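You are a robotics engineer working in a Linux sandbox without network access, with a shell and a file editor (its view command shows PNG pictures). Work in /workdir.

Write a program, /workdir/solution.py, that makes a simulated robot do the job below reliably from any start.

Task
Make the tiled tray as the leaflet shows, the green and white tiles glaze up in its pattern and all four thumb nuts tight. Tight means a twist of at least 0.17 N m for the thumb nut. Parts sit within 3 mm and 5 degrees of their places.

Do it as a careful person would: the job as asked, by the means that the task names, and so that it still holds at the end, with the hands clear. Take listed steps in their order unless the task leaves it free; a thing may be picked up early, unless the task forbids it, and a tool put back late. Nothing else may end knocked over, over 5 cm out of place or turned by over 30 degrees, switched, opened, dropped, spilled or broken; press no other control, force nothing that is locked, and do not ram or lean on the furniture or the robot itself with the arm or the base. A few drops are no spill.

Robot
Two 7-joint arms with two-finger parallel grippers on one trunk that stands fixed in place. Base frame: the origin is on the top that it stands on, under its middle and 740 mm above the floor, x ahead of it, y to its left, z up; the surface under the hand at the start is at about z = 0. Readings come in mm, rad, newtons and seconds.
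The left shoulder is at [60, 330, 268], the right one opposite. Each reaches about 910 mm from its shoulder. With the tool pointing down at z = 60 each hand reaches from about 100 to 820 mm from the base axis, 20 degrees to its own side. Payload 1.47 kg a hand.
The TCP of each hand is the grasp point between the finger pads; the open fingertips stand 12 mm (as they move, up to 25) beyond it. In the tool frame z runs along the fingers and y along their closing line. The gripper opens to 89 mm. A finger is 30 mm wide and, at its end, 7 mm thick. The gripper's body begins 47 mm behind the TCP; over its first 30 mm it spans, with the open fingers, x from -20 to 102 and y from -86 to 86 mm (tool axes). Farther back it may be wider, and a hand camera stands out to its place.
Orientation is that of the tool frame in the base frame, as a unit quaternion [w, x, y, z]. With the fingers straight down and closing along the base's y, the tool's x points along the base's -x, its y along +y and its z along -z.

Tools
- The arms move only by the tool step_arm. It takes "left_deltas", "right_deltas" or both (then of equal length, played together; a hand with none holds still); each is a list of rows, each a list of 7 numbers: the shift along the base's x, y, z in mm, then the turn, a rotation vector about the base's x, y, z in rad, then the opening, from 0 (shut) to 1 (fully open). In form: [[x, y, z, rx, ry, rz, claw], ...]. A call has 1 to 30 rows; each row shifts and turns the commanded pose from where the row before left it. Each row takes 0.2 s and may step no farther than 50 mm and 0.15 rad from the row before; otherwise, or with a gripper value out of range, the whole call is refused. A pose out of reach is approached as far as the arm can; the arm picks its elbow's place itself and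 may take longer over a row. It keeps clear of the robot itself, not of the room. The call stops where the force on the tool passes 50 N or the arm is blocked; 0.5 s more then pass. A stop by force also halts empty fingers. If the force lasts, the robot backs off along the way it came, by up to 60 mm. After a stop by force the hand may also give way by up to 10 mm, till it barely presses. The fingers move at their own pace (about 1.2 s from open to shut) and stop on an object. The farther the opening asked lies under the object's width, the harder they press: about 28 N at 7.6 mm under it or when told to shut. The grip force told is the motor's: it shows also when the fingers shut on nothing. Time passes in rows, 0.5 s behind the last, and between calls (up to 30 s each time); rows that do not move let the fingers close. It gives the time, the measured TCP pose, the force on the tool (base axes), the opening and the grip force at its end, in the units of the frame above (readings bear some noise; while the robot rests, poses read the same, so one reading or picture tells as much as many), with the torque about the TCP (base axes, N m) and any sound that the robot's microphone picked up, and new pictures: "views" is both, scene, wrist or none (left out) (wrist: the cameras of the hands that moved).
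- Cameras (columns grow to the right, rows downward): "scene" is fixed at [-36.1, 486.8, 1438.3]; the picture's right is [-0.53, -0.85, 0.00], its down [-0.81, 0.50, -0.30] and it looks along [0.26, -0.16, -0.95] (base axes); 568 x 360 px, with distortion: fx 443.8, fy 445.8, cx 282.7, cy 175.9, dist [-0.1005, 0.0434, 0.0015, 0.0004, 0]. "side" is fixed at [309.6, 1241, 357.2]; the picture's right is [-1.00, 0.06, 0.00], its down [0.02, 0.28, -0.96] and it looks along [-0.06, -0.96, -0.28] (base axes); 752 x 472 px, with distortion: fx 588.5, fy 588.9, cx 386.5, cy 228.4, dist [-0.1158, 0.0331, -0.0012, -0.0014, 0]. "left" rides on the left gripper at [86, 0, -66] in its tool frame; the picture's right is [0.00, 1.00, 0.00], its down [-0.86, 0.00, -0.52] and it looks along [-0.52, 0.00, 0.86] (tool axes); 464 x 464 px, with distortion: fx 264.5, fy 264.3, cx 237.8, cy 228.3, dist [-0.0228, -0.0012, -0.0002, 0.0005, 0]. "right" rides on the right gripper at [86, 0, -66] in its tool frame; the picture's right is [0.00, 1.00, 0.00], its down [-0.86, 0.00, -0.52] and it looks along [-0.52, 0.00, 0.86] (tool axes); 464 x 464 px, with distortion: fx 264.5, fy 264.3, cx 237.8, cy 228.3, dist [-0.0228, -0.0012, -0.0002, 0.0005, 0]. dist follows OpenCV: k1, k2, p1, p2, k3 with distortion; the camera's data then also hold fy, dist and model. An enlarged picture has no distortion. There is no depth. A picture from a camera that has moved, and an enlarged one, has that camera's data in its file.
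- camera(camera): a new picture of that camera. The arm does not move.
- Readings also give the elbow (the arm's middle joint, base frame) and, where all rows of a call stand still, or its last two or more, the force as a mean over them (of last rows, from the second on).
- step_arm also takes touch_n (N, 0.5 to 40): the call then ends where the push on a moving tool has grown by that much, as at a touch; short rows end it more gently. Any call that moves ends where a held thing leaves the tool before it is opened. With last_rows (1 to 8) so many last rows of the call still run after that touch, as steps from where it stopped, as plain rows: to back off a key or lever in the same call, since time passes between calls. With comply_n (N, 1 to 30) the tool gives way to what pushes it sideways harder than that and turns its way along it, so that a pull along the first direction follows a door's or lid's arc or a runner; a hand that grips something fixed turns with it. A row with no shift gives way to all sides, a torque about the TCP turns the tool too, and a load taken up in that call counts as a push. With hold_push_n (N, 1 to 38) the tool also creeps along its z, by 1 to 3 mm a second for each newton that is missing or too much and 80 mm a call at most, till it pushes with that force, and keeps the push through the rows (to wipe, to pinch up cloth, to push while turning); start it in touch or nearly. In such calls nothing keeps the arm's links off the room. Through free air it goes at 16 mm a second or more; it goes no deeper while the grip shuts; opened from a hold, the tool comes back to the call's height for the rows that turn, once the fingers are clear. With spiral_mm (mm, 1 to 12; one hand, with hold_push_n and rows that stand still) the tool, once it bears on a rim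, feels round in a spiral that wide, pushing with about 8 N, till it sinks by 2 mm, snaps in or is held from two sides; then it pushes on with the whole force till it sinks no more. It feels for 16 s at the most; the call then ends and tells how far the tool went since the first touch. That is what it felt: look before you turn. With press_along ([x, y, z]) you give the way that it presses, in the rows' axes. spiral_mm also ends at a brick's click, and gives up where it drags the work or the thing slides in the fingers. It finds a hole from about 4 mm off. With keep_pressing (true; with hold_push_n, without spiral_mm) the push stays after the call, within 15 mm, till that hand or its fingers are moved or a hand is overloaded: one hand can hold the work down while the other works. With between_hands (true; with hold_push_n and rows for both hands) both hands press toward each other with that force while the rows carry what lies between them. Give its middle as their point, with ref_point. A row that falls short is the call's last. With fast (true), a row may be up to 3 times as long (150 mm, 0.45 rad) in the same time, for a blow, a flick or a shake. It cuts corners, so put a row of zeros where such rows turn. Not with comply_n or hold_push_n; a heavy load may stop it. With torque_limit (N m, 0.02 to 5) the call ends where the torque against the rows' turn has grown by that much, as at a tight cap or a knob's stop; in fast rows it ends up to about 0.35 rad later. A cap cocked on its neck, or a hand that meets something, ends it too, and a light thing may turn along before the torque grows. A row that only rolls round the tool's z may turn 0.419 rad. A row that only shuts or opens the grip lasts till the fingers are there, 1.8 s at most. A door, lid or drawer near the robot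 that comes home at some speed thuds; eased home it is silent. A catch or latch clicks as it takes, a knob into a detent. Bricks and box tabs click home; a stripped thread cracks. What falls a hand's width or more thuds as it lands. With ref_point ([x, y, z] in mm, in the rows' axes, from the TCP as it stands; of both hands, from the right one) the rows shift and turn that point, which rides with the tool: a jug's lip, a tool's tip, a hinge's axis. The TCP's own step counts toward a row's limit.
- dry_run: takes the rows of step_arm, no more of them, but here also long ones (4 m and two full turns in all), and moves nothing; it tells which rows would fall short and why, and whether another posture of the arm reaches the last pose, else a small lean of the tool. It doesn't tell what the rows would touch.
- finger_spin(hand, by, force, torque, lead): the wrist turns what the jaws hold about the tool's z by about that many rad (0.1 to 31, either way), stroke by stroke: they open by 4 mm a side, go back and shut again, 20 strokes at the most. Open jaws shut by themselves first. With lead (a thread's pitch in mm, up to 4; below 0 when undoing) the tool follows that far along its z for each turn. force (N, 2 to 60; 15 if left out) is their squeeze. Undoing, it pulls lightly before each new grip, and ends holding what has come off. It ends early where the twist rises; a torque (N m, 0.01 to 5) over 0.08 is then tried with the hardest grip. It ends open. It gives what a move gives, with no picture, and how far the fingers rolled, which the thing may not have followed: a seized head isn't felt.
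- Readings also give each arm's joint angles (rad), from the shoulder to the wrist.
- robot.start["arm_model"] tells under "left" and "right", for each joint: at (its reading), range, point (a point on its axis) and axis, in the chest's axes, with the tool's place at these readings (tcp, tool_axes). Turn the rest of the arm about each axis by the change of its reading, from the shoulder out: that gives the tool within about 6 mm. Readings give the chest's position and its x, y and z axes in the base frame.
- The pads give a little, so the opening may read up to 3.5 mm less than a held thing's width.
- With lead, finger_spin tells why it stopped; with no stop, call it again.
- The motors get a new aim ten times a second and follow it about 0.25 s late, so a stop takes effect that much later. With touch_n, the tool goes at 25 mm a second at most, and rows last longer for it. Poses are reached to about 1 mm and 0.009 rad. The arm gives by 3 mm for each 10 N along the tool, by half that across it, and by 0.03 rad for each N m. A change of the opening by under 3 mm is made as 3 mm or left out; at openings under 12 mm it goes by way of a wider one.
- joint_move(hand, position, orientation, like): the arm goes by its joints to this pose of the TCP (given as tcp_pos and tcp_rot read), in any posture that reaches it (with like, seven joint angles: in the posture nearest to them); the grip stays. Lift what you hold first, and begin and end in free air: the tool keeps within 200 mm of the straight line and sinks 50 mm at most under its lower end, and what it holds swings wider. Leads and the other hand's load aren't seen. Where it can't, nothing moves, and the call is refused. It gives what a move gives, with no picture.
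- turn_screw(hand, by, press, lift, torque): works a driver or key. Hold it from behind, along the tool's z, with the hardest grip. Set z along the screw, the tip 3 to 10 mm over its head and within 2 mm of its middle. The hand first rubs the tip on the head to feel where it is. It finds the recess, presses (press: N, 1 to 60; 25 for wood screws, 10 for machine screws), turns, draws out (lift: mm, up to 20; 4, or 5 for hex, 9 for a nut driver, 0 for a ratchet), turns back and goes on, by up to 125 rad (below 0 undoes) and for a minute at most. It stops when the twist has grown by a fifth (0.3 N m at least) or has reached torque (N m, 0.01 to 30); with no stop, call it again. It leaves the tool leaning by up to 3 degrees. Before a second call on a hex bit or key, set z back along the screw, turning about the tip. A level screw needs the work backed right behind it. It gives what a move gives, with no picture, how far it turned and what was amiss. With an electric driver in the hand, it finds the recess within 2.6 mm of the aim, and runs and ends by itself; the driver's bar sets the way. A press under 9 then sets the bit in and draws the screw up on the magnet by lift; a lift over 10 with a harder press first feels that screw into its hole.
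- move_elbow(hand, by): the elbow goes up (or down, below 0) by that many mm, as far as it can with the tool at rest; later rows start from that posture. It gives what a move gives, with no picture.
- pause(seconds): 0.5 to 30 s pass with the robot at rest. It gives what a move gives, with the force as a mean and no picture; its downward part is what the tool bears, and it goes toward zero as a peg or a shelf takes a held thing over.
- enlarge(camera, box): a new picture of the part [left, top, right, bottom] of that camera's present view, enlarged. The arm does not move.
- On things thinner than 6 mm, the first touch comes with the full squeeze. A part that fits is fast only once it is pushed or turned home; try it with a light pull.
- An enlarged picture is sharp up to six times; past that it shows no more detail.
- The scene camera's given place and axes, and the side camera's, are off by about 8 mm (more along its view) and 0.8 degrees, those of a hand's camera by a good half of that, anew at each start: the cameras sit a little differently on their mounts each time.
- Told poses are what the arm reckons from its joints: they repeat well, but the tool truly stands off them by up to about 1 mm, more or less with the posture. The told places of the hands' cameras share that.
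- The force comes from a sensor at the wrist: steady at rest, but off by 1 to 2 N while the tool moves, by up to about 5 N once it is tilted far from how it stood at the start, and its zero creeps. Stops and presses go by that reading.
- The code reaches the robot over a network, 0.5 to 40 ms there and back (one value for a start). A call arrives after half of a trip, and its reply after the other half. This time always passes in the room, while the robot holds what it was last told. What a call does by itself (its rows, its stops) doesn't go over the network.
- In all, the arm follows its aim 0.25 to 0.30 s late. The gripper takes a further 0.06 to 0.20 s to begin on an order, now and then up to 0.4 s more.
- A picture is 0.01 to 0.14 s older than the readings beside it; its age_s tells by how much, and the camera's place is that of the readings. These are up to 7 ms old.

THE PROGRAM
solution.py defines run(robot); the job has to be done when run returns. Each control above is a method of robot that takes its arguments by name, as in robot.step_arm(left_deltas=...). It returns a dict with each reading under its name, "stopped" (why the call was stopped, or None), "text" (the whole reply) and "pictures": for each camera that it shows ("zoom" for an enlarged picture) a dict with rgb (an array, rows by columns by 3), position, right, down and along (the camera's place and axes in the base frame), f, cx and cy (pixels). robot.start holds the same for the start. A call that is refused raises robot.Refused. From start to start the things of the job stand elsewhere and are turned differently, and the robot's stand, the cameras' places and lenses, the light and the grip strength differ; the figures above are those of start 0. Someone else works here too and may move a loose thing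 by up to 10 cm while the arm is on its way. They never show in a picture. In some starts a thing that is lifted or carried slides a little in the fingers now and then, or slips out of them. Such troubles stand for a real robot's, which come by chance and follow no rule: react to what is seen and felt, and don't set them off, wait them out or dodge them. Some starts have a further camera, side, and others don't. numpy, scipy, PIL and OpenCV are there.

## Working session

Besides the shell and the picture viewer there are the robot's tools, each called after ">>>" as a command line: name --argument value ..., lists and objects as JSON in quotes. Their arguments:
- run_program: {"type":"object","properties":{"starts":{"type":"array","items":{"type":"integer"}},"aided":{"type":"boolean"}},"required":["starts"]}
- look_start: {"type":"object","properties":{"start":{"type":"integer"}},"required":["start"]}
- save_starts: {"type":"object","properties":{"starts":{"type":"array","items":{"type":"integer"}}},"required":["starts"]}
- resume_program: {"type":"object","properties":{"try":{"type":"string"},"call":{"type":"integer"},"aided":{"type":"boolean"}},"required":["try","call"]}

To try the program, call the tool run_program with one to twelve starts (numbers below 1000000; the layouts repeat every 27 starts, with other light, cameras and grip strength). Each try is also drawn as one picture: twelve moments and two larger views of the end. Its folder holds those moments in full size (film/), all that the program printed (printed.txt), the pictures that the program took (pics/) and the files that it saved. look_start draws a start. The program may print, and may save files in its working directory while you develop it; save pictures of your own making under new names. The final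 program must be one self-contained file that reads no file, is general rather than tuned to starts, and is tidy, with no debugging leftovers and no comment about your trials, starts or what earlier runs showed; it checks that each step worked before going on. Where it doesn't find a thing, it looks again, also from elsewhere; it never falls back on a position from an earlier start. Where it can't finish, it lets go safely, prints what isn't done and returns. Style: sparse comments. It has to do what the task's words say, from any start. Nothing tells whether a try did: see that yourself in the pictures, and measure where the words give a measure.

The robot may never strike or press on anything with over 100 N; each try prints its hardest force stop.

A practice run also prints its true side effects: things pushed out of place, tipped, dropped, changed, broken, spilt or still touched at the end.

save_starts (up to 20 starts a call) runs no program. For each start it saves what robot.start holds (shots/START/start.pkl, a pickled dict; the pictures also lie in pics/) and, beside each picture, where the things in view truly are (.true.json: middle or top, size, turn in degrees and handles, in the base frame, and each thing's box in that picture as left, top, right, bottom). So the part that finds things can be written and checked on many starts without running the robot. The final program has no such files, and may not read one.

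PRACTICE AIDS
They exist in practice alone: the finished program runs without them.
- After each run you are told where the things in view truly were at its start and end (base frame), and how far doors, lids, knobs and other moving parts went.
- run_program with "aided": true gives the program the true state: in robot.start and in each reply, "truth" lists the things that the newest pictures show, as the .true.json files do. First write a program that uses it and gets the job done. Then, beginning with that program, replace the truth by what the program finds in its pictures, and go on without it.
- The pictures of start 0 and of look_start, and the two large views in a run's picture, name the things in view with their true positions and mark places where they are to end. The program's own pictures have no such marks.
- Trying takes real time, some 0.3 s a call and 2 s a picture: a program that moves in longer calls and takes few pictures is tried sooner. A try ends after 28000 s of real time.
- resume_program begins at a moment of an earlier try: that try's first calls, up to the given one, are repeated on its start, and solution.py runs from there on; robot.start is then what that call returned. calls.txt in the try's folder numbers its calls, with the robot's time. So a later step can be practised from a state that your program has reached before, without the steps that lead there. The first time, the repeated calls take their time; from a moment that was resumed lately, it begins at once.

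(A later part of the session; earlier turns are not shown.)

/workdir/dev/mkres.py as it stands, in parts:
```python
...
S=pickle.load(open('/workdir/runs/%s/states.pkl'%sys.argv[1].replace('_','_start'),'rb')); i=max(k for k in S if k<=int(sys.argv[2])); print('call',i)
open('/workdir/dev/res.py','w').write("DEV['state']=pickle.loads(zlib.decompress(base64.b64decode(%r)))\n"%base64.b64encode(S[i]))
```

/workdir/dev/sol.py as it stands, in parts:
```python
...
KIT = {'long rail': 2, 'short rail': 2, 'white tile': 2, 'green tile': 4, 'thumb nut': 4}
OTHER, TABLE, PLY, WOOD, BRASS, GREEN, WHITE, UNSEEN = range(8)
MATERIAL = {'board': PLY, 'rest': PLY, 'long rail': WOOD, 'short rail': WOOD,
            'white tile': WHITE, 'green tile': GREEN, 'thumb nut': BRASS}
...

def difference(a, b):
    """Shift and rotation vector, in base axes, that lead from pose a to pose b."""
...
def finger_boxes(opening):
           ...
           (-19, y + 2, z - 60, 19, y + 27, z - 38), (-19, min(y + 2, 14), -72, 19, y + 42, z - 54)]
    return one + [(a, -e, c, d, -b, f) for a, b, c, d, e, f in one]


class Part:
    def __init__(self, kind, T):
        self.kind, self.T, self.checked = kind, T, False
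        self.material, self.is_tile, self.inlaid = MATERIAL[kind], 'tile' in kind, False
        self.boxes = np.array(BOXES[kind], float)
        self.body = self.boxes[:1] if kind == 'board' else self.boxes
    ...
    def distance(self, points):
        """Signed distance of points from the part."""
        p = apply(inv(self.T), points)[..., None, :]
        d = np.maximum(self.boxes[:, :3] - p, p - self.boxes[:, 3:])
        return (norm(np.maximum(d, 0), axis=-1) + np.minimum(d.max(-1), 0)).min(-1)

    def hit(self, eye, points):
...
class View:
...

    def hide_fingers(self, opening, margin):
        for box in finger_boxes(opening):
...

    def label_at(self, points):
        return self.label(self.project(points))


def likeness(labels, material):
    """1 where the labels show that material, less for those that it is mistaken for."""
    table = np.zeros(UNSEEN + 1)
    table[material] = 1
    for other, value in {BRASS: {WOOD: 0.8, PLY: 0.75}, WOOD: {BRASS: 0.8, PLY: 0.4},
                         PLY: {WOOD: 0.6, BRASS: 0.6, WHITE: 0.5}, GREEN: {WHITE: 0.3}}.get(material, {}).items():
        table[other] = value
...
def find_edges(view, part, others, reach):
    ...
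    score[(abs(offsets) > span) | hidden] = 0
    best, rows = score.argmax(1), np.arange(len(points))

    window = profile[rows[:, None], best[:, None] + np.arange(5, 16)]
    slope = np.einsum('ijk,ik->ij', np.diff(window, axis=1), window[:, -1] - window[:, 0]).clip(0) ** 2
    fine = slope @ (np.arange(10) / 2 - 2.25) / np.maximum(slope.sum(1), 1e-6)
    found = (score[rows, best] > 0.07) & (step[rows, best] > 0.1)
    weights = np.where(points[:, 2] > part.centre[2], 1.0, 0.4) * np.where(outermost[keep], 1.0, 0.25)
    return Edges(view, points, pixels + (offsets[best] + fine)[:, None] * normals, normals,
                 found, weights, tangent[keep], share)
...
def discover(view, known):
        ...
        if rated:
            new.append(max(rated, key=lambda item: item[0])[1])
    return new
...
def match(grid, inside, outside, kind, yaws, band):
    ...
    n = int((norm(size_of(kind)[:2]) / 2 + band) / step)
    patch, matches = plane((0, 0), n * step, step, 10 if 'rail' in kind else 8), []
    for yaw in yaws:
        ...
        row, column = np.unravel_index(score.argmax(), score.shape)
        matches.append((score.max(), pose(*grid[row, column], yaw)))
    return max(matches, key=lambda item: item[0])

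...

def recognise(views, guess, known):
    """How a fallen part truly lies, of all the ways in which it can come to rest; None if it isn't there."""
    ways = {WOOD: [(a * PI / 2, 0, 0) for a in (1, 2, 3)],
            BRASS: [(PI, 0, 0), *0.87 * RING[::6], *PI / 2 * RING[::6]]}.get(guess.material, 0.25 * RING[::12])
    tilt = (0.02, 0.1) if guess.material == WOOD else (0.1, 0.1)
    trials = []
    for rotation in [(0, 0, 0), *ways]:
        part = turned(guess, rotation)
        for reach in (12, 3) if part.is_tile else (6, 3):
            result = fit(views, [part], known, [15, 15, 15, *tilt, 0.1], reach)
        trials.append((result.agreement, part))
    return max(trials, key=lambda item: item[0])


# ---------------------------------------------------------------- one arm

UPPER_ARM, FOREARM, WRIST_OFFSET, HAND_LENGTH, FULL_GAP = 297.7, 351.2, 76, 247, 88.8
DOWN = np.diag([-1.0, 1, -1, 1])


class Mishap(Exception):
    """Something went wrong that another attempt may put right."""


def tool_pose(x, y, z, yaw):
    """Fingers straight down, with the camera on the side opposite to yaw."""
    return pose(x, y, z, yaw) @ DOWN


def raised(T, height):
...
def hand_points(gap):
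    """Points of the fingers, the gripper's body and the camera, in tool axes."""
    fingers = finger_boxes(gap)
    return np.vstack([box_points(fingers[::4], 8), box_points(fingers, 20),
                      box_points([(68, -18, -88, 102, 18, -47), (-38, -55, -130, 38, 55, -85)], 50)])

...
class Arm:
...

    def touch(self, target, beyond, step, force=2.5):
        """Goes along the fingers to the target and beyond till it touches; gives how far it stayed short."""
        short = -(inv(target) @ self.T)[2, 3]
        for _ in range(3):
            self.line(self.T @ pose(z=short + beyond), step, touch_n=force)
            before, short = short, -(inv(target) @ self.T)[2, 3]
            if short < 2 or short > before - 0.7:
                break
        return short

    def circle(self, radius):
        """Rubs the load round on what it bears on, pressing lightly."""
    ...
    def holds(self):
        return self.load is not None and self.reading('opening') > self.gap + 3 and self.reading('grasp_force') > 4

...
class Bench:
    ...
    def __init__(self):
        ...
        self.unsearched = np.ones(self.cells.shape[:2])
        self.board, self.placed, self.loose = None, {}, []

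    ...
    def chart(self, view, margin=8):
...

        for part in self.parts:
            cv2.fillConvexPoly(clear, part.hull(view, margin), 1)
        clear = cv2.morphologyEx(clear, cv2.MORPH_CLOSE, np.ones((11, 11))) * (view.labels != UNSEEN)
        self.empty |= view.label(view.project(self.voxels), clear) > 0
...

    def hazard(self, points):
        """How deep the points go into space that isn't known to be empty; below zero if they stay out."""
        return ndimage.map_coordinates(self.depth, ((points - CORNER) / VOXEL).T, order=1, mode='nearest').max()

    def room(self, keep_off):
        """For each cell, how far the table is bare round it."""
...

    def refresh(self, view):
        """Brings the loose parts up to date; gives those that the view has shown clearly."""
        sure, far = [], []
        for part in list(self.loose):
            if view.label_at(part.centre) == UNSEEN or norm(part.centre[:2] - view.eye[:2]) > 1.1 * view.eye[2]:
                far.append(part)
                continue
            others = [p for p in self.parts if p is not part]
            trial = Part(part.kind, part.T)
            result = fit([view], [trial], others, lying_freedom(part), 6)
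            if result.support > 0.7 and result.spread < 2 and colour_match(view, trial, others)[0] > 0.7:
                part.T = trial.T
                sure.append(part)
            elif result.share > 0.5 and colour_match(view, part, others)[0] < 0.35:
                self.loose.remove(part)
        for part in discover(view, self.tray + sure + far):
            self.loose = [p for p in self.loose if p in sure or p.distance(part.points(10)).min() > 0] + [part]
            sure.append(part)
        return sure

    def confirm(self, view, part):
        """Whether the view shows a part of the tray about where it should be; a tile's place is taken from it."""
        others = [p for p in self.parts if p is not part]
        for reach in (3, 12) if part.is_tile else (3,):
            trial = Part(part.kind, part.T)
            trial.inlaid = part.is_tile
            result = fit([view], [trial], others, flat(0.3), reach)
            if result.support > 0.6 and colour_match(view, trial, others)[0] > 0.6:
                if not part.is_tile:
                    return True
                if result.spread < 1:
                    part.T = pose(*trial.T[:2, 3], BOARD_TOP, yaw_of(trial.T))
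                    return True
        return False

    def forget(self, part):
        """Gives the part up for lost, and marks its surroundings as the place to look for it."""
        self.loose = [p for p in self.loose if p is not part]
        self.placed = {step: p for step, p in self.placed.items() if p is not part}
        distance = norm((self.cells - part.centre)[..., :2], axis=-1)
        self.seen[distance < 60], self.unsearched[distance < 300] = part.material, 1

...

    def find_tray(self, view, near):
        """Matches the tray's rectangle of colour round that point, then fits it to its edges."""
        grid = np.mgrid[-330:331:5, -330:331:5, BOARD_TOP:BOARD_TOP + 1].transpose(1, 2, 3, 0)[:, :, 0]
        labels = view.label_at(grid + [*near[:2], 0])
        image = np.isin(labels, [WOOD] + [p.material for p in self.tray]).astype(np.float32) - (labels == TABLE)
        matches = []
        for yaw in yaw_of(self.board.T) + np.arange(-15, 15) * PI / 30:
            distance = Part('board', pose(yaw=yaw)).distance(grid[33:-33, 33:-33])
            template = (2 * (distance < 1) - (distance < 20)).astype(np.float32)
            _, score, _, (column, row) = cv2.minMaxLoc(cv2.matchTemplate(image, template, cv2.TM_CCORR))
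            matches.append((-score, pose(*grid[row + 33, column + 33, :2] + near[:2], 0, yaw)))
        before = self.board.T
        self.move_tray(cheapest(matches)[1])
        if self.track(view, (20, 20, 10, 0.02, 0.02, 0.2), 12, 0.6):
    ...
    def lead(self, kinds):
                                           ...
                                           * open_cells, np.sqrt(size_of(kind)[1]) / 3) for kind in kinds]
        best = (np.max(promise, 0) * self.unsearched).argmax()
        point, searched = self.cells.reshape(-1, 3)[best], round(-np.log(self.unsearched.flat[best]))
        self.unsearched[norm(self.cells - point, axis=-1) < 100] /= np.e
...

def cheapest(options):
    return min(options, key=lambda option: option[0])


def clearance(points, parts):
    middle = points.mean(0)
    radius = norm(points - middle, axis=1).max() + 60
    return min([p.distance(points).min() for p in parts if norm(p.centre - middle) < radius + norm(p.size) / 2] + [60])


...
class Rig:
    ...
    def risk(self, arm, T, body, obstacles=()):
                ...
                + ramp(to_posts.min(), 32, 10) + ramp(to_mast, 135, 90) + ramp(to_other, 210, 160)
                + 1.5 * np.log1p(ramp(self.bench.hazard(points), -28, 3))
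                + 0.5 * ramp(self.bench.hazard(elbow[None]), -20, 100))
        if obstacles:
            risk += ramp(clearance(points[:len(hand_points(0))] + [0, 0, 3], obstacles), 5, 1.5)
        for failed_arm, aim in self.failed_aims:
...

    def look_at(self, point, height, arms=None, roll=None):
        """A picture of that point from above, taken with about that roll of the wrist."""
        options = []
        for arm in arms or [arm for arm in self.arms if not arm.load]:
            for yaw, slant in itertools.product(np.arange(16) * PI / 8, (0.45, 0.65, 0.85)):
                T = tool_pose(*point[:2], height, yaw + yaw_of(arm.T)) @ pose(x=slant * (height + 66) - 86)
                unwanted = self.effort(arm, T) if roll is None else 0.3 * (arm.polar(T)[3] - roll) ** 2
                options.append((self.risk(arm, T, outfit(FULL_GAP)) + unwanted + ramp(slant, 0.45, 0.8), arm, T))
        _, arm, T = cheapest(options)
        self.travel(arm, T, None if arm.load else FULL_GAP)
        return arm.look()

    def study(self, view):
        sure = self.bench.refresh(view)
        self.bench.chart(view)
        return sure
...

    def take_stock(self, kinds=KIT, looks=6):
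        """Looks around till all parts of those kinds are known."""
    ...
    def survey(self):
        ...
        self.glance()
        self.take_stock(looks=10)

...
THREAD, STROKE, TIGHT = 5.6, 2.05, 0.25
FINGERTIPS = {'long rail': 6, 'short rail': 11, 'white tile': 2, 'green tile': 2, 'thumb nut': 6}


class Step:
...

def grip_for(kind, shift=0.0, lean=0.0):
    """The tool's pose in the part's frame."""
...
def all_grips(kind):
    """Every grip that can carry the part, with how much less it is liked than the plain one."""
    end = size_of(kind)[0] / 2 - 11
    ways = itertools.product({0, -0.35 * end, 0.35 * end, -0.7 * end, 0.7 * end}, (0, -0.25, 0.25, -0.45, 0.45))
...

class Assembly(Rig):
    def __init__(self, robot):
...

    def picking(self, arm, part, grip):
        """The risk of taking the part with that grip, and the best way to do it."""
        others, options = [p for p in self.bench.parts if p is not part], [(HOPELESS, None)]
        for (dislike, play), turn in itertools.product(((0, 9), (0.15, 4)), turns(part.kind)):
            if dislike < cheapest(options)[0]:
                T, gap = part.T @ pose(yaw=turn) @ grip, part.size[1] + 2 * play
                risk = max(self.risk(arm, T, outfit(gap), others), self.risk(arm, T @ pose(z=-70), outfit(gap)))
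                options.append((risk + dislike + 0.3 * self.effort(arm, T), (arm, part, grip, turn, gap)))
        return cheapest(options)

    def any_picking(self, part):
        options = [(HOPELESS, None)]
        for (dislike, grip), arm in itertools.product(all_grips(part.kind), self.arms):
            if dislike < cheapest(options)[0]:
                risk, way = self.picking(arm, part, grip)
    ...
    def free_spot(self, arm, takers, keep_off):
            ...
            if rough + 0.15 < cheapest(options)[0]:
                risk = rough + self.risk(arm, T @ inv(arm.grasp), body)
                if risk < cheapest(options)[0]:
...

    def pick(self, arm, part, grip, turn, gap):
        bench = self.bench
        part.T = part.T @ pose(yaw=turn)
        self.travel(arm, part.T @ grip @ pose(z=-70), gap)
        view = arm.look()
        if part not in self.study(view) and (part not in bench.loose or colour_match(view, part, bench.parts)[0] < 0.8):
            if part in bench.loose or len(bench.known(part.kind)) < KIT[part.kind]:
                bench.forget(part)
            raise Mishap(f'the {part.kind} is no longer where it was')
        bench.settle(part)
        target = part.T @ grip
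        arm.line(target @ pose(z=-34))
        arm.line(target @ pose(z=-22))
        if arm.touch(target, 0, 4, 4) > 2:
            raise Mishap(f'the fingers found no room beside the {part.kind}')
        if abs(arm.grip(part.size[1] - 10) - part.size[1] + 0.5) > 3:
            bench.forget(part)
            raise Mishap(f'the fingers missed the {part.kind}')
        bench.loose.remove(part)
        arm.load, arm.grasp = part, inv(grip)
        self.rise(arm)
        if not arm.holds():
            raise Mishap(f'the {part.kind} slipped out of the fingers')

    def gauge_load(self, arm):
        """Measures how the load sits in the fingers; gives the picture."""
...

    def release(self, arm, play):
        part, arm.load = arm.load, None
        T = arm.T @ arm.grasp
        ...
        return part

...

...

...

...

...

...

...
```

```bash
cd /workdir && python3 - <<'E'
import sys; sys.path.insert(0,'/workdir/dev')
from ed import Ed
a=Ed('a')
a.r('''class Part:
    def __init__(self, kind, T):
        self.kind, self.T, self.checked = kind, T, False
        self.material, self.is_tile, self.inlaid = MATERIAL[kind], 'tile' in kind, False
''','''def box_distance(boxes, points):
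    """Signed distance of points from a body made of boxes."""
    d = np.maximum(boxes[:, :3] - points[..., None, :], points[..., None, :] - boxes[:, 3:])
    return (norm(np.maximum(d, 0), axis=-1) + np.minimum(d.max(-1), 0)).min(-1)


class Part:
    """A part that has toppled is kept as an upright one in its place, with toppled as its true z axis."""

    def __init__(self, kind, T):
        self.kind, self.T, self.material, self.is_tile = kind, T, MATERIAL[kind], 'tile' in kind
        self.trust, self.inlaid, self.toppled, self.clutter = GLIMPSED, False, None, np.zeros((0, 3))
''')
a.r('''        """Signed distance of points from the part."""
        p = apply(inv(self.T), points)[..., None, :]
        d = np.maximum(self.boxes[:, :3] - p, p - self.boxes[:, 3:])
        return (norm(np.maximum(d, 0), axis=-1) + np.minimum(d.max(-1), 0)).min(-1)
''','''        return box_distance(self.boxes, apply(inv(self.T), points))
''')
a.r("'board': PLY, 'rest': PLY, ","'board': PLY, ")
a.r("OTHER, TABLE, PLY,","FINGERTIPS = {'long rail': 6, 'short rail': 11, 'white tile': 2, 'green tile': 2, 'thumb nut': 6}\nGLIMPSED, SURVEYED, EXAMINED = range(3)\nOTHER, TABLE, PLY,")
a.r("step, 10 if 'rail' in kind else 8), []","step, 9.5), []")
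a.r("""        matches.append((score.max(), pose(*grid[row, column], yaw)))
    return max(matches, key=lambda item: item[0])""","""        matches.append((score.max(), pose(*grid[row, column], yaw)))
    return best(matches)""")
a.r("new.append(max(rated, key=lambda item: item[0])[1])","new.append(best(rated)[1])")
a.r("    best, rows = score.argmax(1), np.arange(len(points))","    peak, rows = score.argmax(1), np.arange(len(points))")
a.r("best[:, None] + np","peak[:, None] + np").r("(score[rows, best] > 0.07) & (step[rows, best] > 0.1)","(score[rows, peak] > 0.07) & (step[rows, peak] > 0.1)").r("offsets[best]","offsets[peak]")
a.r('''def difference(a, b):''','''def cheapest(options):
    return min(options, key=lambda option: option[0])


def best(options):
    return max(options, key=lambda option: option[0])


def difference(a, b):''')
a.d('rummage').d('turned')
a.d('recognise','''
def recognise(views, guess, known):
    """Tries each way in which a fallen part can come to rest; gives the best one's agreement and the part."""
    middle = pose(z=11 if guess.material == BRASS else guess.size[2] / 2)
    if guess.material == BRASS:
        ways = [(pose(yaw=yaw) @ twist([0, 0, 0, 0, tilt, 0]), (0.02 + 0.2 * np.sin(tilt), 0.02))
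                for tilt, yaw in [(0, 0), (PI, 0), *itertools.product((0.87, PI / 2), np.arange(8) * PI / 4)]]
    elif guess.material == WOOD:
        ways = [(twist([0, 0, 0, roll, 0, 0]), (0.02, 0.1)) for roll in np.arange(4) * PI / 2]
    else:
        ways = [(twist([0, 0, 0, *tilt]), (0.1, 0.1)) for tilt in [(0, 0, 0), *0.25 * RING[::12]]]
    trials = []
    for way, play in ways:
        part = Part(guess.kind, guess.T @ middle @ way @ inv(middle))
        for reach in (12 if part.is_tile else 6, 3):
            result = fit(views, [part], known, [15, 15, 15, *play, 0.1], reach)
        colour = np.median([colour_match(view, part, known)[0] for view in views])
        trials.append((result.agreement - max(0.7 - colour, 0), part))
    agreement, part = best(trials)
    if part.T[2, 2] < (0.85 if part.material == BRASS else 0.7):
        (x, y, z), up = (part.T @ middle)[:3, 3], part.T[:3, 2]
        if part.material == BRASS:
            fingertips = pose(x, y, z - 3.5 * (up[2] > -0.7), np.arctan2(up[1], up[0]))
        else:
            roll = round(np.arctan2(part.T[2, 1], part.T[2, 2]) * 2 / PI) * PI / 2
            fingertips = part.T @ middle @ twist([0, 0, 0, -roll, 0, 0]) @ pose(z=2)
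        part.T, part.toppled = fingertips @ pose(z=-FINGERTIPS[part.kind]), up
    return agreement, part
''')
a.w()

b=Ed('b')
b.r("""box_points([(68, -18, -88, 102, 18, -47), (-38, -55, -130, 38, 55, -85)], 50)])""","""box_points([(68, -18, -88, 102, 18, -47), (-38, -55, -130, 38, 55, -85)], 50),
                      box_points([(-38, -45, -280, 38, 45, -200)], 100)])""")
b.r("Points of the fingers, the gripper's body and the camera, in tool axes.","Points of the fingers, the camera, the gripper's body and the wrist, in tool axes.")
b.d('touch','''
    def touch(self, target, beyond, step, force=2.5):
        """Sinks to the target's height and beyond till it touches; gives how far it stayed short."""
        short = self.T[2, 3] - target[2, 3]
        for _ in range(3):
            self.line(raised(self.T, -short - beyond), step, touch_n=force)
            before, short = short, self.T[2, 3] - target[2, 3]
            if short < 2 or short > before - 0.7:
                break
        return short
''')
b.r("self.gap + 3 and","self.gap + 2 and")
b.w()

c=Ed('c')
c.r("self.board, self.placed, self.loose = None, {}, []","self.board, self.placed, self.loose, self.last_loss = None, {}, [], None")
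c.d('hazard','''
    def hazard(self, points):
        """How deep the points lie in space that isn't known to be empty; below zero if they stay out."""
        return ndimage.map_coordinates(self.depth, ((points - CORNER) / VOXEL).T, order=1, mode='nearest').T
''')
c.d('refresh','''
    def refresh(self, view):
        """Brings the loose parts up to date; gives those that the view has shown clearly."""
        sure, far = [], []
        for part in list(self.loose):
            if view.label_at(part.centre) == UNSEEN or norm(part.centre[:2] - view.eye[:2]) > 1.1 * view.eye[2]:
                far.append(part)
                continue
            others = [p for p in self.parts if p is not part]
            trial, colour = Part(part.kind, part.T), colour_match(view, part, others)[0]
            result = fit([view], [trial], others, lying_freedom(part), 6)
            fitted = result.support > 0.7 and result.spread < 2 and colour_match(view, trial, others)[0] > 0.7
            if fitted and part.toppled is None:
                part.T = trial.T
            if fitted or (part.trust == EXAMINED and colour > 0.6):
                sure.append(part)
            elif result.share > 0.5 and colour < 0.35:
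                self.loose.remove(part)
        for part in discover(view, self.tray + sure + far):
            self.loose = [p for p in self.loose if p in sure or p.distance(part.points(10)).min() > 0] + [part]
            sure.append(part)
        return sure

    def rummage(self, views, kind, near, radius, decoys=()):
        """A rough guess at a fallen part round that point, from colour that no known part accounts for."""
        material, size, images = MATERIAL[kind], size_of(kind), []
        worth = np.full(UNSEEN + 1, -1.0)
        worth[[WOOD, PLY, BRASS]] = {BRASS: (0.2, 0, 1), WOOD: (1, -0.5, 1)}.get(material, -1)
        worth[[material, UNSEEN]] = 1, 0
        for view in views:
            known = view.covered([p for p in [*self.parts, *decoys] if p.material == material], 2)
            images.append(np.minimum(worth[view.labels], 1 - 0.9 * known))
        matches, yaws = [], np.arange(0, PI, PI if material == BRASS else 14 / size[0])
        for z in (8, 18, 28, 38, 48) if len(views) > 1 else (18,):
            grid = plane(near, radius, 3, z)
            image = np.mean([view.label(view.project(grid), image) for view, image in zip(views, images)], 0)
            inside = np.where(self.hazard(plane(near, radius, 3, 90)) < 10, image, -1)
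            matches.append(match(grid, inside, -1.5 * (image - 0.2).clip(0), kind, yaws, 16))
        score, T = best(matches)
        return score, Part(kind, T @ pose(z=-0.6 * size[2]))

    def clutter_round(self, views, part):
        """Points of the tile rests near the part."""
        grid = plane(part.centre, int(part.size[0] / 2 + 40), 4, REST_TOP - 1)
        labels = np.array([view.label(view.project(grid), np.where(view.covered(self.parts, 3), UNSEEN, view.labels))
                           for view in views])
        return grid[np.isin(labels, (WOOD, PLY)).any(0) & (labels != TABLE).all(0)]

    def is_heaped(self, part):
        """Whether the part lies on the tray or on another part."""
        return clearance(part.points(8) - [0, 0, 5], [p for p in self.parts if p.centre[2] < part.centre[2] - 3]) < -1.5
''')
c.r('''        for part in self.parts:
            cv2.fillConvexPoly(clear, part.hull(view, margin), 1)
''','''        clear |= view.covered(self.parts, margin)
''')
c.r('''        self.seen[distance < 60], self.unsearched[distance < 300] = part.material, 1''','''        self.seen[distance < 60], self.unsearched[distance < 300], self.last_loss = part.material, 1, part.centre''')
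c.d('find_tray','''
    def find_tray(self, view, near):
        """Matches the tray's rectangle of colour round that point, then fits it to its edges."""
        grid, before = plane(near, 320, 5, BOARD_TOP), self.board.T
        labels = view.label_at(grid)
        image = np.isin(labels, [WOOD] + [p.material for p in self.tray]).astype(float) - (labels == TABLE)
        _, T = match(grid, image, -0.4 * image, 'board', yaw_of(before) + np.arange(-15, 15) * PI / 30, 20)
        self.move_tray(raised(T, -BOARD_TOP))
        if self.track(view, (20, 20, 10, 0.02, 0.02, 0.2), 12, 0.6):
            return True
        self.move_tray(before)
        return False
''')
c.r('''        best = (np.max(promise, 0) * self.unsearched).argmax()
        point, searched = self.cells.reshape(-1, 3)[best], round(-np.log(self.unsearched.flat[best]))''','''        cell = (np.max(promise, 0) * self.unsearched).argmax()
        point, searched = self.cells.reshape(-1, 3)[cell], round(-np.log(self.unsearched.flat[cell]))''')
c.d('cheapest')
c.w()

a=Ed('a')
a.d('hull')
a.r('''    def label_at(self, points):
        return self.label(self.project(points))
''','''    def label_at(self, points):
        return self.label(self.project(points))

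    def covered(self, parts, margin):
        """The pixels that show one of the parts, taken that much wider."""
        mask = np.zeros_like(self.labels)
        for part in parts:
            self.paint(mask, part.T, part.boxes + np.array([-1, -1, 0, 1, 1, 0]) * margin, 1)
        return mask
''')
a.d('hide_fingers','''
    def paint(self, image, T, boxes, value):
        corners = self.project(apply(T, box_points(boxes, 1000)))
        cv2.fillConvexPoly(image, cv2.convexHull(corners.round().astype(np.int32)), value)

    def hide_fingers(self, opening, margin):
        for box in finger_boxes(opening):
            self.paint(self.labels, self.tool, [box + np.repeat([-margin, margin], 3)], UNSEEN)
''')
a.r("    return one + [(a, -e, c, d, -b, f) for a, b, c, d, e, f in one]","    return np.array(one + [(a, -e, c, d, -b, f) for a, b, c, d, e, f in one])")
a.w()

d=Ed('d')
d.r("self.bench.hazard(points), -28","self.bench.hazard(points).max(), -28").r("self.bench.hazard(elbow[None]), -20, 100))","self.bench.hazard(elbow[None])[0], -20, 100) + ramp(wrist[2], 135, 85))")
d.r("""            risk += ramp(clearance(points[:len(hand_points(0))] + [0, 0, 3], obstacles), 5, 1.5)""","""            hand = points[:len(hand_points(0))] + [0, 0, 3]
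            risk += ramp(clearance(hand, obstacles), 5, 1.5) + ramp(hand[:, 2].min(), 3, -1)""")
d.d('look_at','''
    def look_at(self, point, height, arms=None, roll=None):
        """A picture of that point from that height if it is safe, taken with about that roll of the wrist."""
        arms = arms or [arm for arm in self.arms if not arm.load]
        options = [(2 * HOPELESS, arms[0], arms[0].T)]
        for (dislike, z), arm, slant, yaw in itertools.product(((0, height), (2.5, SURVEY)), arms,
                                                               (0.45, 0.65, 0.85), np.arange(16) * PI / 8):
            if dislike < cheapest(options)[0]:
                T = tool_pose(*point[:2], z, yaw + yaw_of(arm.T)) @ pose(x=slant * (z + 66) - 86)
                unwanted = self.effort(arm, T) if roll is None else 0.3 * (arm.polar(T)[3] - roll) ** 2
                options.append((self.risk(arm, T, outfit(FULL_GAP)) + dislike + unwanted + ramp(slant, 0.45, 0.8), arm, T))
        _, arm, T = cheapest(options)
        self.travel(arm, T, None if arm.load else FULL_GAP)
        return arm.look()
''')
d.d('take_stock','''
    def examine(self, guess):
        """Looks from three sides at what may be a fallen part, and enters it as it truly lies; False if it is none."""
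        bench, height = self.bench, guess.centre[2] + 95 + guess.size[0] / 4
        views = [self.look_at(guess.centre, height, roll=-1.8)]
        views += [self.look_at(guess.centre, height, [self.aim[0]], roll) for roll in (0, 1.8)]
        bench.loose = [p for p in bench.loose if p is not guess]
        _, guess = bench.rummage(views, guess.kind, guess.centre, int(guess.size[0] / 2 + 50))
        agreement, part = recognise(views, guess, bench.parts)
        if agreement < 0.68 or any(p.distance(part.centre) < 0 for p in bench.known(part.kind)):
            return False
        if part.toppled is None:
            bench.settle(part)
        bench.loose.append(part)
        part.trust, part.clutter = EXAMINED, bench.clutter_round(views, part)
        return True

    def missing(self, kinds):
        return [kind for kind in kinds if len(self.bench.known(kind)) < KIT[kind]]

    def search(self, kinds, looks):
        """Looks around till all parts of those kinds are known."""
        bench, decoys = self.bench, []
        for look in range(looks):
            if not self.missing(kinds):
                return
            at_loss = bench.last_loss is not None and look % 3 == 0
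            point, searched = (bench.last_loss, look // 3) if at_loss else bench.lead(self.missing(kinds))
            view = self.look_at(point, (SURVEY, CLOSE)[searched % 2], roll=(None, 1.7, -1.7, 0, None)[searched % 5])
            self.study(view)
            for kind in self.missing(kinds) if searched or bench.last_loss is not None else ():
                score, guess = bench.rummage([view], kind, point, 210, decoys)
                if score > 0.35 and not self.examine(guess):
                    decoys.append(guess)

    def take_stock(self, kinds=KIT, looks=7):
        """Finds the missing parts of those kinds, and makes sure how each new one lies."""
        for _ in range(2):
            self.search(kinds, looks)
            if all([self.examine(part) for part in list(self.bench.loose) if part.trust == GLIMPSED]):
                return
''')
d.r("""        self.take_stock(looks=10)""","""        self.search(KIT, 10)
        for part in self.bench.loose:
            part.trust = max(part.trust, SURVEYED)""")
d.w()

e=Ed('e')
e.r("FINGERTIPS = {'long rail': 6, 'short rail': 11, 'white tile': 2, 'green tile': 2, 'thumb nut': 6}\n","")
e.d('grip_for','''
def grip_for(kind, shift=0.0, lean=0.0, heel=0.0):
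    """The tool's pose in the part's frame; it leans about its y and heels about the part's length."""
    tips = max(FINGERTIPS[kind], 2 + 15 * abs(np.sin(lean)), 18 * abs(np.sin(heel)))
    return (tool_pose(shift, 0, tips, 0) @ twist([0, 0, 0, heel, 0, 0]) @ twist([0, 0, 0, 0, lean, 0])
            @ pose(z=-tip_reach(size_of(kind)[1])))
''')
e.r("end = size_of(kind)[0] / 2 - 11","end = max(size_of(kind)[0] / 2 - 6, 10)")
e.r('''class Assembly(Rig):''','''def righting(part, turn, grip):
    """What a grip on a toppled part leaves to be desired, and the grip to put it down with so that it rolls back."""
    x, y, z = part.toppled @ (part.T @ pose(yaw=turn))[:3, :3]
    shift, lean = apply(grip, [0, 0, tip_reach(part.size[1])])[0], np.arcsin(grip[2, 0])
    if part.material != BRASS:
        return 3 * abs(lean), grip_for(part.kind, shift, lean, np.clip(-np.arctan2(y, z), -1.0, 1.0))
    wanted = wrap(-np.arctan2(x, z) - 1) + 1
    final = np.clip(lean + wanted, -0.45, 1.05)
    dislike = 2 * abs(y) + 2 * max(min(abs(wanted), 1.3) - abs(final - lean), 0) + ramp(abs(lean), 0.25, 0.4)
    return dislike, grip_for(part.kind, shift, final)


class Assembly(Rig):''')
e.d('picking','''
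    def picking(self, arm, part, grip):
        """The risk of taking the part with that grip, and the best way to do it."""
        others, options = [p for p in self.bench.parts if p is not part], [(HOPELESS, None)]
        for (dislike, play), turn in itertools.product(((0, 9), (0.15, 4)), turns(part.kind)):
            if part.toppled is not None:
                dislike += righting(part, turn, grip)[0]
            if dislike < cheapest(options)[0]:
                T, gap = part.T @ pose(yaw=turn) @ grip, part.size[1] + 2 * play
                risk = max(self.risk(arm, T, outfit(gap), others), self.risk(arm, T @ pose(z=-70), outfit(gap)))
                risk += ramp(box_distance(finger_boxes(gap), apply(inv(T), part.clutter)).min(initial=9), 2.5, 0)
                options.append((risk + dislike + 0.3 * self.effort(arm, T), (arm, part, grip, turn, gap)))
        return cheapest(options)
''')
e.r("risk = rough + self.risk(arm, T @ inv(arm.grasp), body)","risk = rough + self.risk(arm, T @ inv(arm.grasp), body, bench.parts)")
e.d('pick','''
    def pick(self, arm, part, grip, turn, gap):
        bench, upright = self.bench, part.toppled is None
        part.T = part.T @ pose(yaw=turn)
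        self.travel(arm, part.T @ grip @ pose(z=-70), gap)
        if part not in self.study(arm.look()):
            bench.forget(part)
            raise Mishap(f'the {part.kind} is no longer where it was')
        if upright:
            bench.settle(part)
        target = part.T @ grip
        arm.line(raised(target, 34))
        arm.line(raised(target, 22))
        if arm.touch(target, 0, 4, 4) > 2.5:
            part.trust = GLIMPSED
            raise Mishap(f'the fingers found no room beside the {part.kind}')
        if abs(arm.grip(part.size[1] - 10) - part.size[1] + 0.5) > (3 if upright else 7):
            bench.forget(part)
            raise Mishap(f'the fingers missed the {part.kind}')
        bench.loose.remove(part)
        arm.load, arm.grasp = part, inv(grip if upright else righting(part, 0, grip)[1])
        self.rise(arm)
        if not arm.holds():
            raise Mishap(f'the {part.kind} slipped out of the fingers')
''')
e.d('release','''
    def release(self, arm, play):
        """Opens the fingers; if they heel, the lower one stays where it is."""
        T = arm.T @ arm.grasp
        part, arm.load = Part(arm.load.kind, pose(*T[:3, 3], yaw_of(T))), None
        arm.follow([arm.T @ pose(y=play * round(arm.T[2, 1]))] * 3, [part.size[1] + 2 * play] * 3)
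        return part
''')
e.d('set_aside','''
    def set_aside(self, arm, takers=None, keep_off=()):
        upright = arm.load.toppled is None
        if upright:
            self.gauge_load(arm)
        target = self.free_spot(arm, takers or [(arm, grip_for(arm.load.kind))], keep_off)
        if target is None:
            raise Mishap(f'there is no room to put the {arm.load.kind} down')
        self.travel(arm, target)
        arm.line(raised(target, 16), 12)
        arm.touch(target, 6, 1.5)
        part = self.release(arm, 8 if upright else 2)
        part.trust = SURVEYED if upright else GLIMPSED
        self.bench.settle(part)
        self.bench.loose.append(part)
        arm.line(arm.T @ pose(z=-20), 5)
        self.rise(arm)
''')
e.d('move_aside','''
    def move_aside(self, part, takers=None, keep_off=()):
        if not self.any_picking(part)[1] and part.material != BRASS:
            self.loosen(part)
        _, way = self.any_picking(part)
        if not way:
            part.trust = GLIMPSED
            raise Mishap(f'neither hand can take the {part.kind}')
        self.pick(*way)
        self.set_aside(way[0], takers, keep_off)

    def loosen(self, part):
        """Slides a part away from what keeps the fingers off it."""
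        start, others = part.T, [p for p in self.bench.parts if p is not part]
        room, options = min(clearance(part.points(10), others), 0), [(HOPELESS, start)]
        for direction in RING[::6]:
            for length in (12, 24, 36):
                part.T = start @ pose(*length * direction)
                if clearance(part.points(10), others) < room - 2 or part.distance(part.clutter - [0, 0, 5]).min(initial=9) < -2:
                    break
                options.append((self.any_picking(part)[0] + 0.01 * length, part.T))
        part.T, goal = start, cheapest(options)[1]
        if goal is not start:
            self.drag(part, goal)
            part.T = goal
''')
e.r('''"""Slides a tile or the board to the goal''','''"""Slides a part to the goal''')
e.r("(56, 1.7, 0, (1, 3)) if part.is_tile else (FULL_GAP, 5, 40, range(4))","(FULL_GAP, 5, 40, range(4)) if part.kind == 'board' else (56, 1.7, 0, (1, 3))")
e.r("ramp(bench.hazard(outline + [*shift, 0]), -40, -10)","ramp(bench.hazard(outline + [*shift, 0]).max(), -40, -10)")
e.d('clear_site','''
    def adopt(self, step):
        """Counts a part that has fallen into the step's place as placed; so too a tile that can only be slid there."""
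        bench = self.bench
        for part in bench.lying(step.kind):
            if bench.board.distance(part.centre) < 25 and part.toppled is None:
                off = inv(bench.board.T @ step.place) @ part.T
                low = tilt_of(off) < 0.06 and off[2, 3] < 3 + THREAD * (part.material == BRASS)
                if part.is_tile:
                    fits = low and norm(off[:2, 3]) < 55 and abs(wrap(yaw_of(off), PI)) < 0.3 or self.any_picking(part)[0] > 3
                else:
                    fits = low and norm(off[:2, 3]) < 2
                if fits:
                    bench.loose.remove(part)
                    bench.placed[step] = part
                    return True
        return False

    def clear_site(self, step):
        bench = self.bench
        site = Part(step.kind, bench.board.T @ step.laid)
        needed = np.vstack([site.points(8), apply(site.T @ grip_for(step.kind, step.hold), outfit(site.size[1] + 10))])
        while blockers := [p for p in bench.loose if clearance(needed, [p]) < 5 or bench.is_heaped(p)]:
            self.move_aside(max(blockers, key=lambda part: part.centre[2]))
''')
e.r('''        for _ in range(3):
            if not self.bench.lying(step.kind):
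                self.take_stock([step.kind], 10)
''','''        for _ in range(7):
            self.take_stock([step.kind], 1 if self.bench.lying(step.kind) else 10)
''')
e.r('''            options = []
            for arm in self.arms:
                for (risk, _, grip, turn), part in itertools.product([w for w in placings if w[1] is arm][:2], parts):''','''            options, upright = [(2 * HOPELESS, None, 0)], [p for p in parts if p.toppled is None]
            for arm in self.arms:
                for (risk, _, grip, turn), part in itertools.product([w for w in placings if w[1] is arm][:2], upright):''')
e.r('''            if step not in self.bench.placed:
                self.tight.discard(step)
                if not any('tile' in done.kind for done in self.bench.placed):
                    self.position_tray()
                self.clear_site(step)
                hand = self.put_in(step)
                if step.kind == 'green tile':
                    self.slide_home(step)
''','''            if step not in self.bench.placed:
                self.tight.discard(step)
                if not self.adopt(step):
                    self.clear_site(step)
                    if not any('tile' in done.kind for done in self.bench.placed):
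                        self.position_tray()
                        self.clear_site(step)
                    hand = self.put_in(step)
                if 'tile' in step.kind and self.misplacement(step, self.bench.placed[step]) > 5:
                    self.slide_home(step)
''')
e.d('inspect','''
    def inspect(self):
        """Measures where the tiles lie in the tray, and checks that nothing is missing from it."""
        bench, views = self.bench, []
        doubtful = list(bench.placed.values())
        for roll in (None, 1.6, -1.6):
            views.append(self.look_at(bench.board.centre, CLOSE, roll=roll))
            if not bench.track(views[-1]):
                self.relocate_tray()
                continue
            doubtful = [part for part in doubtful if not bench.confirm(views[-1], part)]
            self.study(views[-1])
            if not doubtful:
                return
        for part in doubtful:
            buried = clearance(part.points(10) + [0, 0, 9], bench.loose) < 5
            if not buried and (part.is_tile or max(colour_match(view, part, bench.parts)[0] for view in views) < 0.5):
                bench.forget(part)
                raise Mishap(f'a {part.kind} is not in its place')
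''')
e.d('slide_home','''
    def slide_home(self, step):
        tile, home = self.bench.placed[step], self.bench.board.T @ step.place
        goal = home @ pose(yaw=PI * (home[:2, 0] @ tile.T[:2, 0] < 0))
        self.drag(tile, goal @ inv(pose(*tile.T[:2, 3], BOARD_TOP, yaw_of(tile.T))) @ tile.T)
        tile.T = goal
''')
e.r('''                if not part.is_tile:
                    part.T = raised(bench.board.T @ step.place, THREAD * (part.material == BRASS))
''','''                part.T[2, 3] = BOARD_TOP
                if not part.is_tile:
                    part.T = raised(bench.board.T @ step.place, THREAD * (part.material == BRASS))
''')
e.r('''                        self.inspect()
                        self.take_stock()
''','''                        self.take_stock()
                        self.inspect()
''')
e.w()

w=Ed('/workdir/dev/wrap.py')
w.r("trace(Bench, 'forget')","""trace(Bench, 'forget'); trace(Assembly, 'loosen'); trace(Assembly, 'examine', True, True, lambda j, g: 'clutter %d' % len(j.bench.loose[-1].clutter) if j.bench.loose else '')
trace(Bench, 'rummage', False, True)
_adopt = Assembly.adopt
def adopt(j, s):
    r = _adopt(j, s)
    if r: P('ADOPT', F(s), F(j.bench.placed[s]))
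    return r
Assembly.adopt = adopt
_rec = recognise
def recognise(*a):
    s, p = _rec(*a); P('RECOG %.2f' % s, F(p), p.toppled, err(p)); return s, p""")
w.r("    j.survey = lambda: None","    j.survey = lambda: None\n    for p in b.loose: p.trust = SURVEYED")
w.w()
E
cat > dev/inject.py <<'E'
DEV.update(skip_tighten=True, cap=45)
INJ = dict(rng=None, rows=None, done=set())
_pick2 = Assembly.pick
def pick2(j, arm, part, *a):
    INJ['rng'] = rng = INJ['rng'] or np.random.default_rng(int(abs(SPY.r.start['left_joint angles'][0]) * 1e3) + DEV.get('seed', 0))
    INJ['rows'] = None
    if len(j.bench.placed) not in INJ['done']:
        INJ['done'].add(len(j.bench.placed)); INJ['rows'] = int(3 + rng.exponential(9))
    return _pick2(j, arm, part, *a)
Assembly.pick = pick2
_follow = Arm.follow
def follow(arm, poses, gaps=None, **o):
    n = INJ['rows']
    if arm.load and n is not None:
        if n < len(poses) or o:
            INJ['rows'] = None; rng = INJ['rng']
            if n and not o: _follow(arm, poses[:n], gaps and gaps[:n])
            if not arm.load.is_tile and rng.random() < .6 and clearance(arm.T[None, :3, 3] * [1, 1, 0], JOB.bench.tray) > 30:
                rot = [0, rng.uniform(.3, .7), 0] if arm.load.material == BRASS else [rng.choice([-.6, .6]), 0, 0]
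                T = raised(arm.T, 5); _follow(arm, [T @ twist([0, 0, 0, *np.array(rot) * k / 6]) for k in range(1, 7)])
            g = arm.gap; _follow(arm, [arm.T], [arm.load.size[1] + 22]); _follow(arm, [raised(arm.T, 12), raised(arm.T, 25)]); _follow(arm, [arm.T], [g])
            P('INJECT', arm.load.kind, fT(arm.T)); raise Mishap('X')
        INJ['rows'] -= len(poses)
    return _follow(arm, poses, gaps, **o)
Arm.follow = follow
E
dev/build.sh dev/quick.py; python3 -m pyflakes dev/sol.py 2>&1 | head; STEPS=3 timeout 500 python3 dev/fake.py 13 2>&1 | tail -5
```

```text
python3.13: No module named pyflakes
13 sim 163 real 19 cpu 20 placed 3 tight 0 
```

```bash
cd /workdir/dev && sed -i 's/v.hide_fingers(s/v.hide_fingers(s/' tv.py && cat > t15.py <<'E'
from tv import *
import sol,importlib.util
spec=importlib.util.spec_from_loader('old',None); old=importlib.util.module_from_spec(spec); exec(open('/workdir/runs/015_start1/solution.py').read().split('import pickle, traceback')[0],old.__dict__)
R={}
for run in sys.argv[1:]:
    snaps=load(run)[2]
    for i in sorted(snaps):
        s=snaps[i]
        if s['load'] and 'nut' not in s['load'][0]: continue
        if not s['load'] and not s['loose']: continue
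        v,b=snap(run,i)
        ps=[v.load] if v.load else [p for p in b.loose if 'nut' in p.kind and v.label_at(p.centre)!=UNSEEN and norm((p.centre-v.eye)[:2])<v.eye[2]]
        for p0 in ps[:1]:
          T=[t for t in v.truth if 'nut' in t['name'] and norm(t['centre']-p0.centre)<6 and t['tilt']<9]
          for nm,M in (('old',old),('new',sol)) if T else ():
            p=M.Part(p0.kind,p0.T); ld=v.load; v.load=None
            r=M.fit([v],[p],[],[3,1,2,.002,.05,.002] if ld else flat(),3 if ld else 6); v.load=ld
            R.setdefault(('hand' if ld else 'near' if v.tool[2,3]<130 else 'close' if v.tool[2,3]<200 else 'far',nm),[]).append(np.r_[(p.centre-T[0]['centre'])@v.tool[:3,:3],np.degrees(tilt_of(p.T)),r.support])
for k,x in sorted(R.items()): x=np.array(x); print(k,len(x),np.mean(x,0),np.std(x,0),np.percentile(x[:,4],[0,5]))
E
python3 t15.py 015_1 015_2 015_4 015_10 015_21 015_25
```

```text
('close', 'new') 31 [ 0.26 -0.06  0.08  0.01  0.93] [1.81 1.37 0.07 0.01 0.09] [0.74 0.74]
('close', 'old') 31 [ 0.23 -0.11  0.09  0.01  0.98] [1.72 0.99 0.07 0.01 0.04] [0.84 0.93]
('far', 'new') 43 [0.25 0.38 0.04 0.   0.97] [3.08 3.44 0.03 0.   0.04] [0.8  0.89]
('far', 'old') 43 [0.21 0.39 0.04 0.   0.98] [3.15 3.5  0.03 0.   0.04] [0.87 0.89]
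('hand', 'new') 32 [ 1.71  0.01 -1.14  1.48  0.89] [1.13 0.74 0.83 0.57 0.06] [0.68 0.82]
('hand', 'old') 32 [ 0.6   0.03 -0.43  0.62  0.97] [0.94 0.76 0.53 0.39 0.05] [0.8  0.84]
('near', 'new') 49 [0.5  0.12 0.04 0.01 0.96] [0.83 0.79 0.19 0.   0.04] [0.86 0.88]
('near', 'old') 49 [0.34 0.09 0.04 0.01 0.98] [0.82 0.8  0.16 0.   0.02] [0.91 0.93]
```

```bash
cd /workdir/dev && cat > t15.py <<'E'
from tv import *
import sol
R={}
for run in sys.argv[1:]:
    snaps=load(run)[2]
    for i in sorted(snaps):
        s=snaps[i]
        if not s['load'] or 'nut' not in s['load'][0]: continue
        v,b=snap(run,i); p0=v.load; v.load=None
        T=[t for t in v.truth if 'nut' in t['name'] and norm(t['centre']-p0.centre)<6 and t['tilt']<9]
        for c,r,rad in itertools.product((4,5,6),(.4,1,1.5),(10.8,11.1)) if T and tilt_of(v.tool)<.1 else ():
            sol.COLLAR_HEIGHT=c; sol.ROUNDING[BRASS]=r; sol.NUT_RADIUS=rad
            p=Part(p0.kind,p0.T); f=fit([v],[p],[],[3,1,2,.002,.05,.002],3)
            R.setdefault((c,r,rad),[]).append(np.r_[((p.centre-T[0]['centre'])@v.tool[:3,:3])[[0,2]],(inv(v.tool)@p.T)[0,3],np.degrees((inv(v.tool)@p.T)[0,2]),f.agreement])
for k,x in sorted(R.items()): x=np.array(x); print(k,np.mean(x,0),np.std(x,0)[2:4])
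E
python3 t15.py 015_1 015_2 015_4 015_10 015_21 015_25
```

```text
(4, 0.4, 10.8) [-0.88  1.24 -1.3  -1.15  0.98] [0.64 0.56]
(4, 0.4, 11.1) [-1.34  1.79 -1.65 -1.96  0.96] [0.72 0.57]
(4, 1, 10.8) [-0.08  0.34 -0.62 -0.26  0.99] [0.65 0.52]
(4, 1, 11.1) [-0.82  1.15 -1.26 -0.96  0.98] [0.66 0.54]
(4, 1.5, 10.8) [ 0.66 -0.47  0.02  0.46  0.99] [0.66 0.51]
(4, 1.5, 11.1) [-0.21  0.45 -0.77 -0.18  0.98] [0.66 0.52]
(5, 0.4, 10.8) [ 0.69 -0.11  0.37 -1.86  0.98] [0.71 0.5 ]
(5, 0.4, 11.1) [-0.03  0.66 -0.26 -2.49  0.97] [0.67 0.51]
(5, 1, 10.8) [ 1.48 -1.    1.04 -0.96  0.98] [0.71 0.49]
(5, 1, 11.1) [ 0.69 -0.15  0.34 -1.61  0.98] [0.7  0.49]
(5, 1.5, 10.8) [ 1.96 -1.58  1.4  -0.12  0.97] [0.71 0.47]
(5, 1.5, 11.1) [ 1.3  -0.84  0.84 -0.84  0.98] [0.71 0.48]
(6, 0.4, 10.8) [ 2.45 -1.6   2.25 -2.72  0.95] [0.79 0.62]
(6, 0.4, 11.1) [ 1.72 -0.83  1.59 -3.24  0.96] [0.73 0.61]
(6, 1, 10.8) [ 1.42 -0.95  0.97 -0.92  0.92] [0.95 0.52]
(6, 1, 11.1) [ 1.59 -0.93  1.29 -1.95  0.95] [0.81 0.48]
(6, 1.5, 10.8) [ 1.02 -0.78  0.4   0.31  0.9 ] [0.83 0.53]
(6, 1.5, 11.1) [ 1.42 -0.95  0.97 -0.87  0.93] [0.95 0.51]
```

```bash
cd /workdir && python3 - <<'E'
import sys; sys.path.insert(0,'/workdir/dev')
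from ed import Ed
a=Ed('a')
a.r("10.8, 16, 3.1, 6, 6","10.8, 16, 3.1, 6.5, 4").r("BRASS: 0.8}\n","BRASS: 1.3}\n")
a.r("[(-11, -6, 6, 11, 6, NUT_HEIGHT), (-6, -11, 6, 6, 11, NUT_HEIGHT), (-5, -5, 0, 5, 5, 6)]","[(-11, -6, 0, 11, 6, NUT_HEIGHT), (-6, -11, 0, 6, 11, NUT_HEIGHT)]")
a.r("pose(z=11 if guess","pose(z=10 if guess").r("z - 3.5 * (up[2] > -0.7)","z - (3 if up[2] > -0.7 else 1)").r("range(8, 15)","range(7, 14)")
a.w()
E
dev/build.sh dev/inject.py; cd dev; sed -i 's/s0,g=rummage(\[v0\],kind,b.parts,/b.depth[:]=-50; s0,g=b.rummage([v0],kind,/; s/=rummage(vs,kind,b.parts,/=b.rummage(vs,kind,/; s/np.arccos(p.T\[2,2\].clip/np.arccos((p.T[2,2] if p.toppled is None else p.toppled[2]).clip/; s/bad=e>3.5/bad=e>6/' t14.py; OMP_NUM_THREADS=1 python3 t14.py nut
```

```text
nut 27 38 score [0.48 0.67 0.78] agr [0.78 0.86 0.93] t1.1
   12:156 t90 s0.89/1 0.96/6 a0.87 c1.0 e1.9 t51
   12:189 t0 s0.98/2 0.98/14 a0.94 c1.0 e9.1 t91
   13:215 t90 s0.56/5 0.93/6 a0.92 c1.0 e1.3 t49
   19:231 t151 s0.66/5 0.66/6 a0.79 c0.9 e4.0 t88
   20:507 t95 s0.96/56 0.86/70 a0.89 c1.0 e70.2 t49
   22:301 t90 s0.65/2 0.59/7 a0.81 c0.8 e1.0 t56
   22:386 t0 s0.96/3 0.99/3 a0.98 c1.0 e7.8 t1
   22:556 t166 s0.36/39 0.67/13 a0.91 c1.0 e1.2 t176
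   9:149 t90 s0.45/110 0.82/27 a0.76 c1.0 e3.8 t52
   9:286 t90 s0.87/2 0.88/17 a0.86 c0.9 e8.1 t88
   9:303 t90 s0.84/5 0.94/17 a0.94 c1.0 e16.2 t50
```

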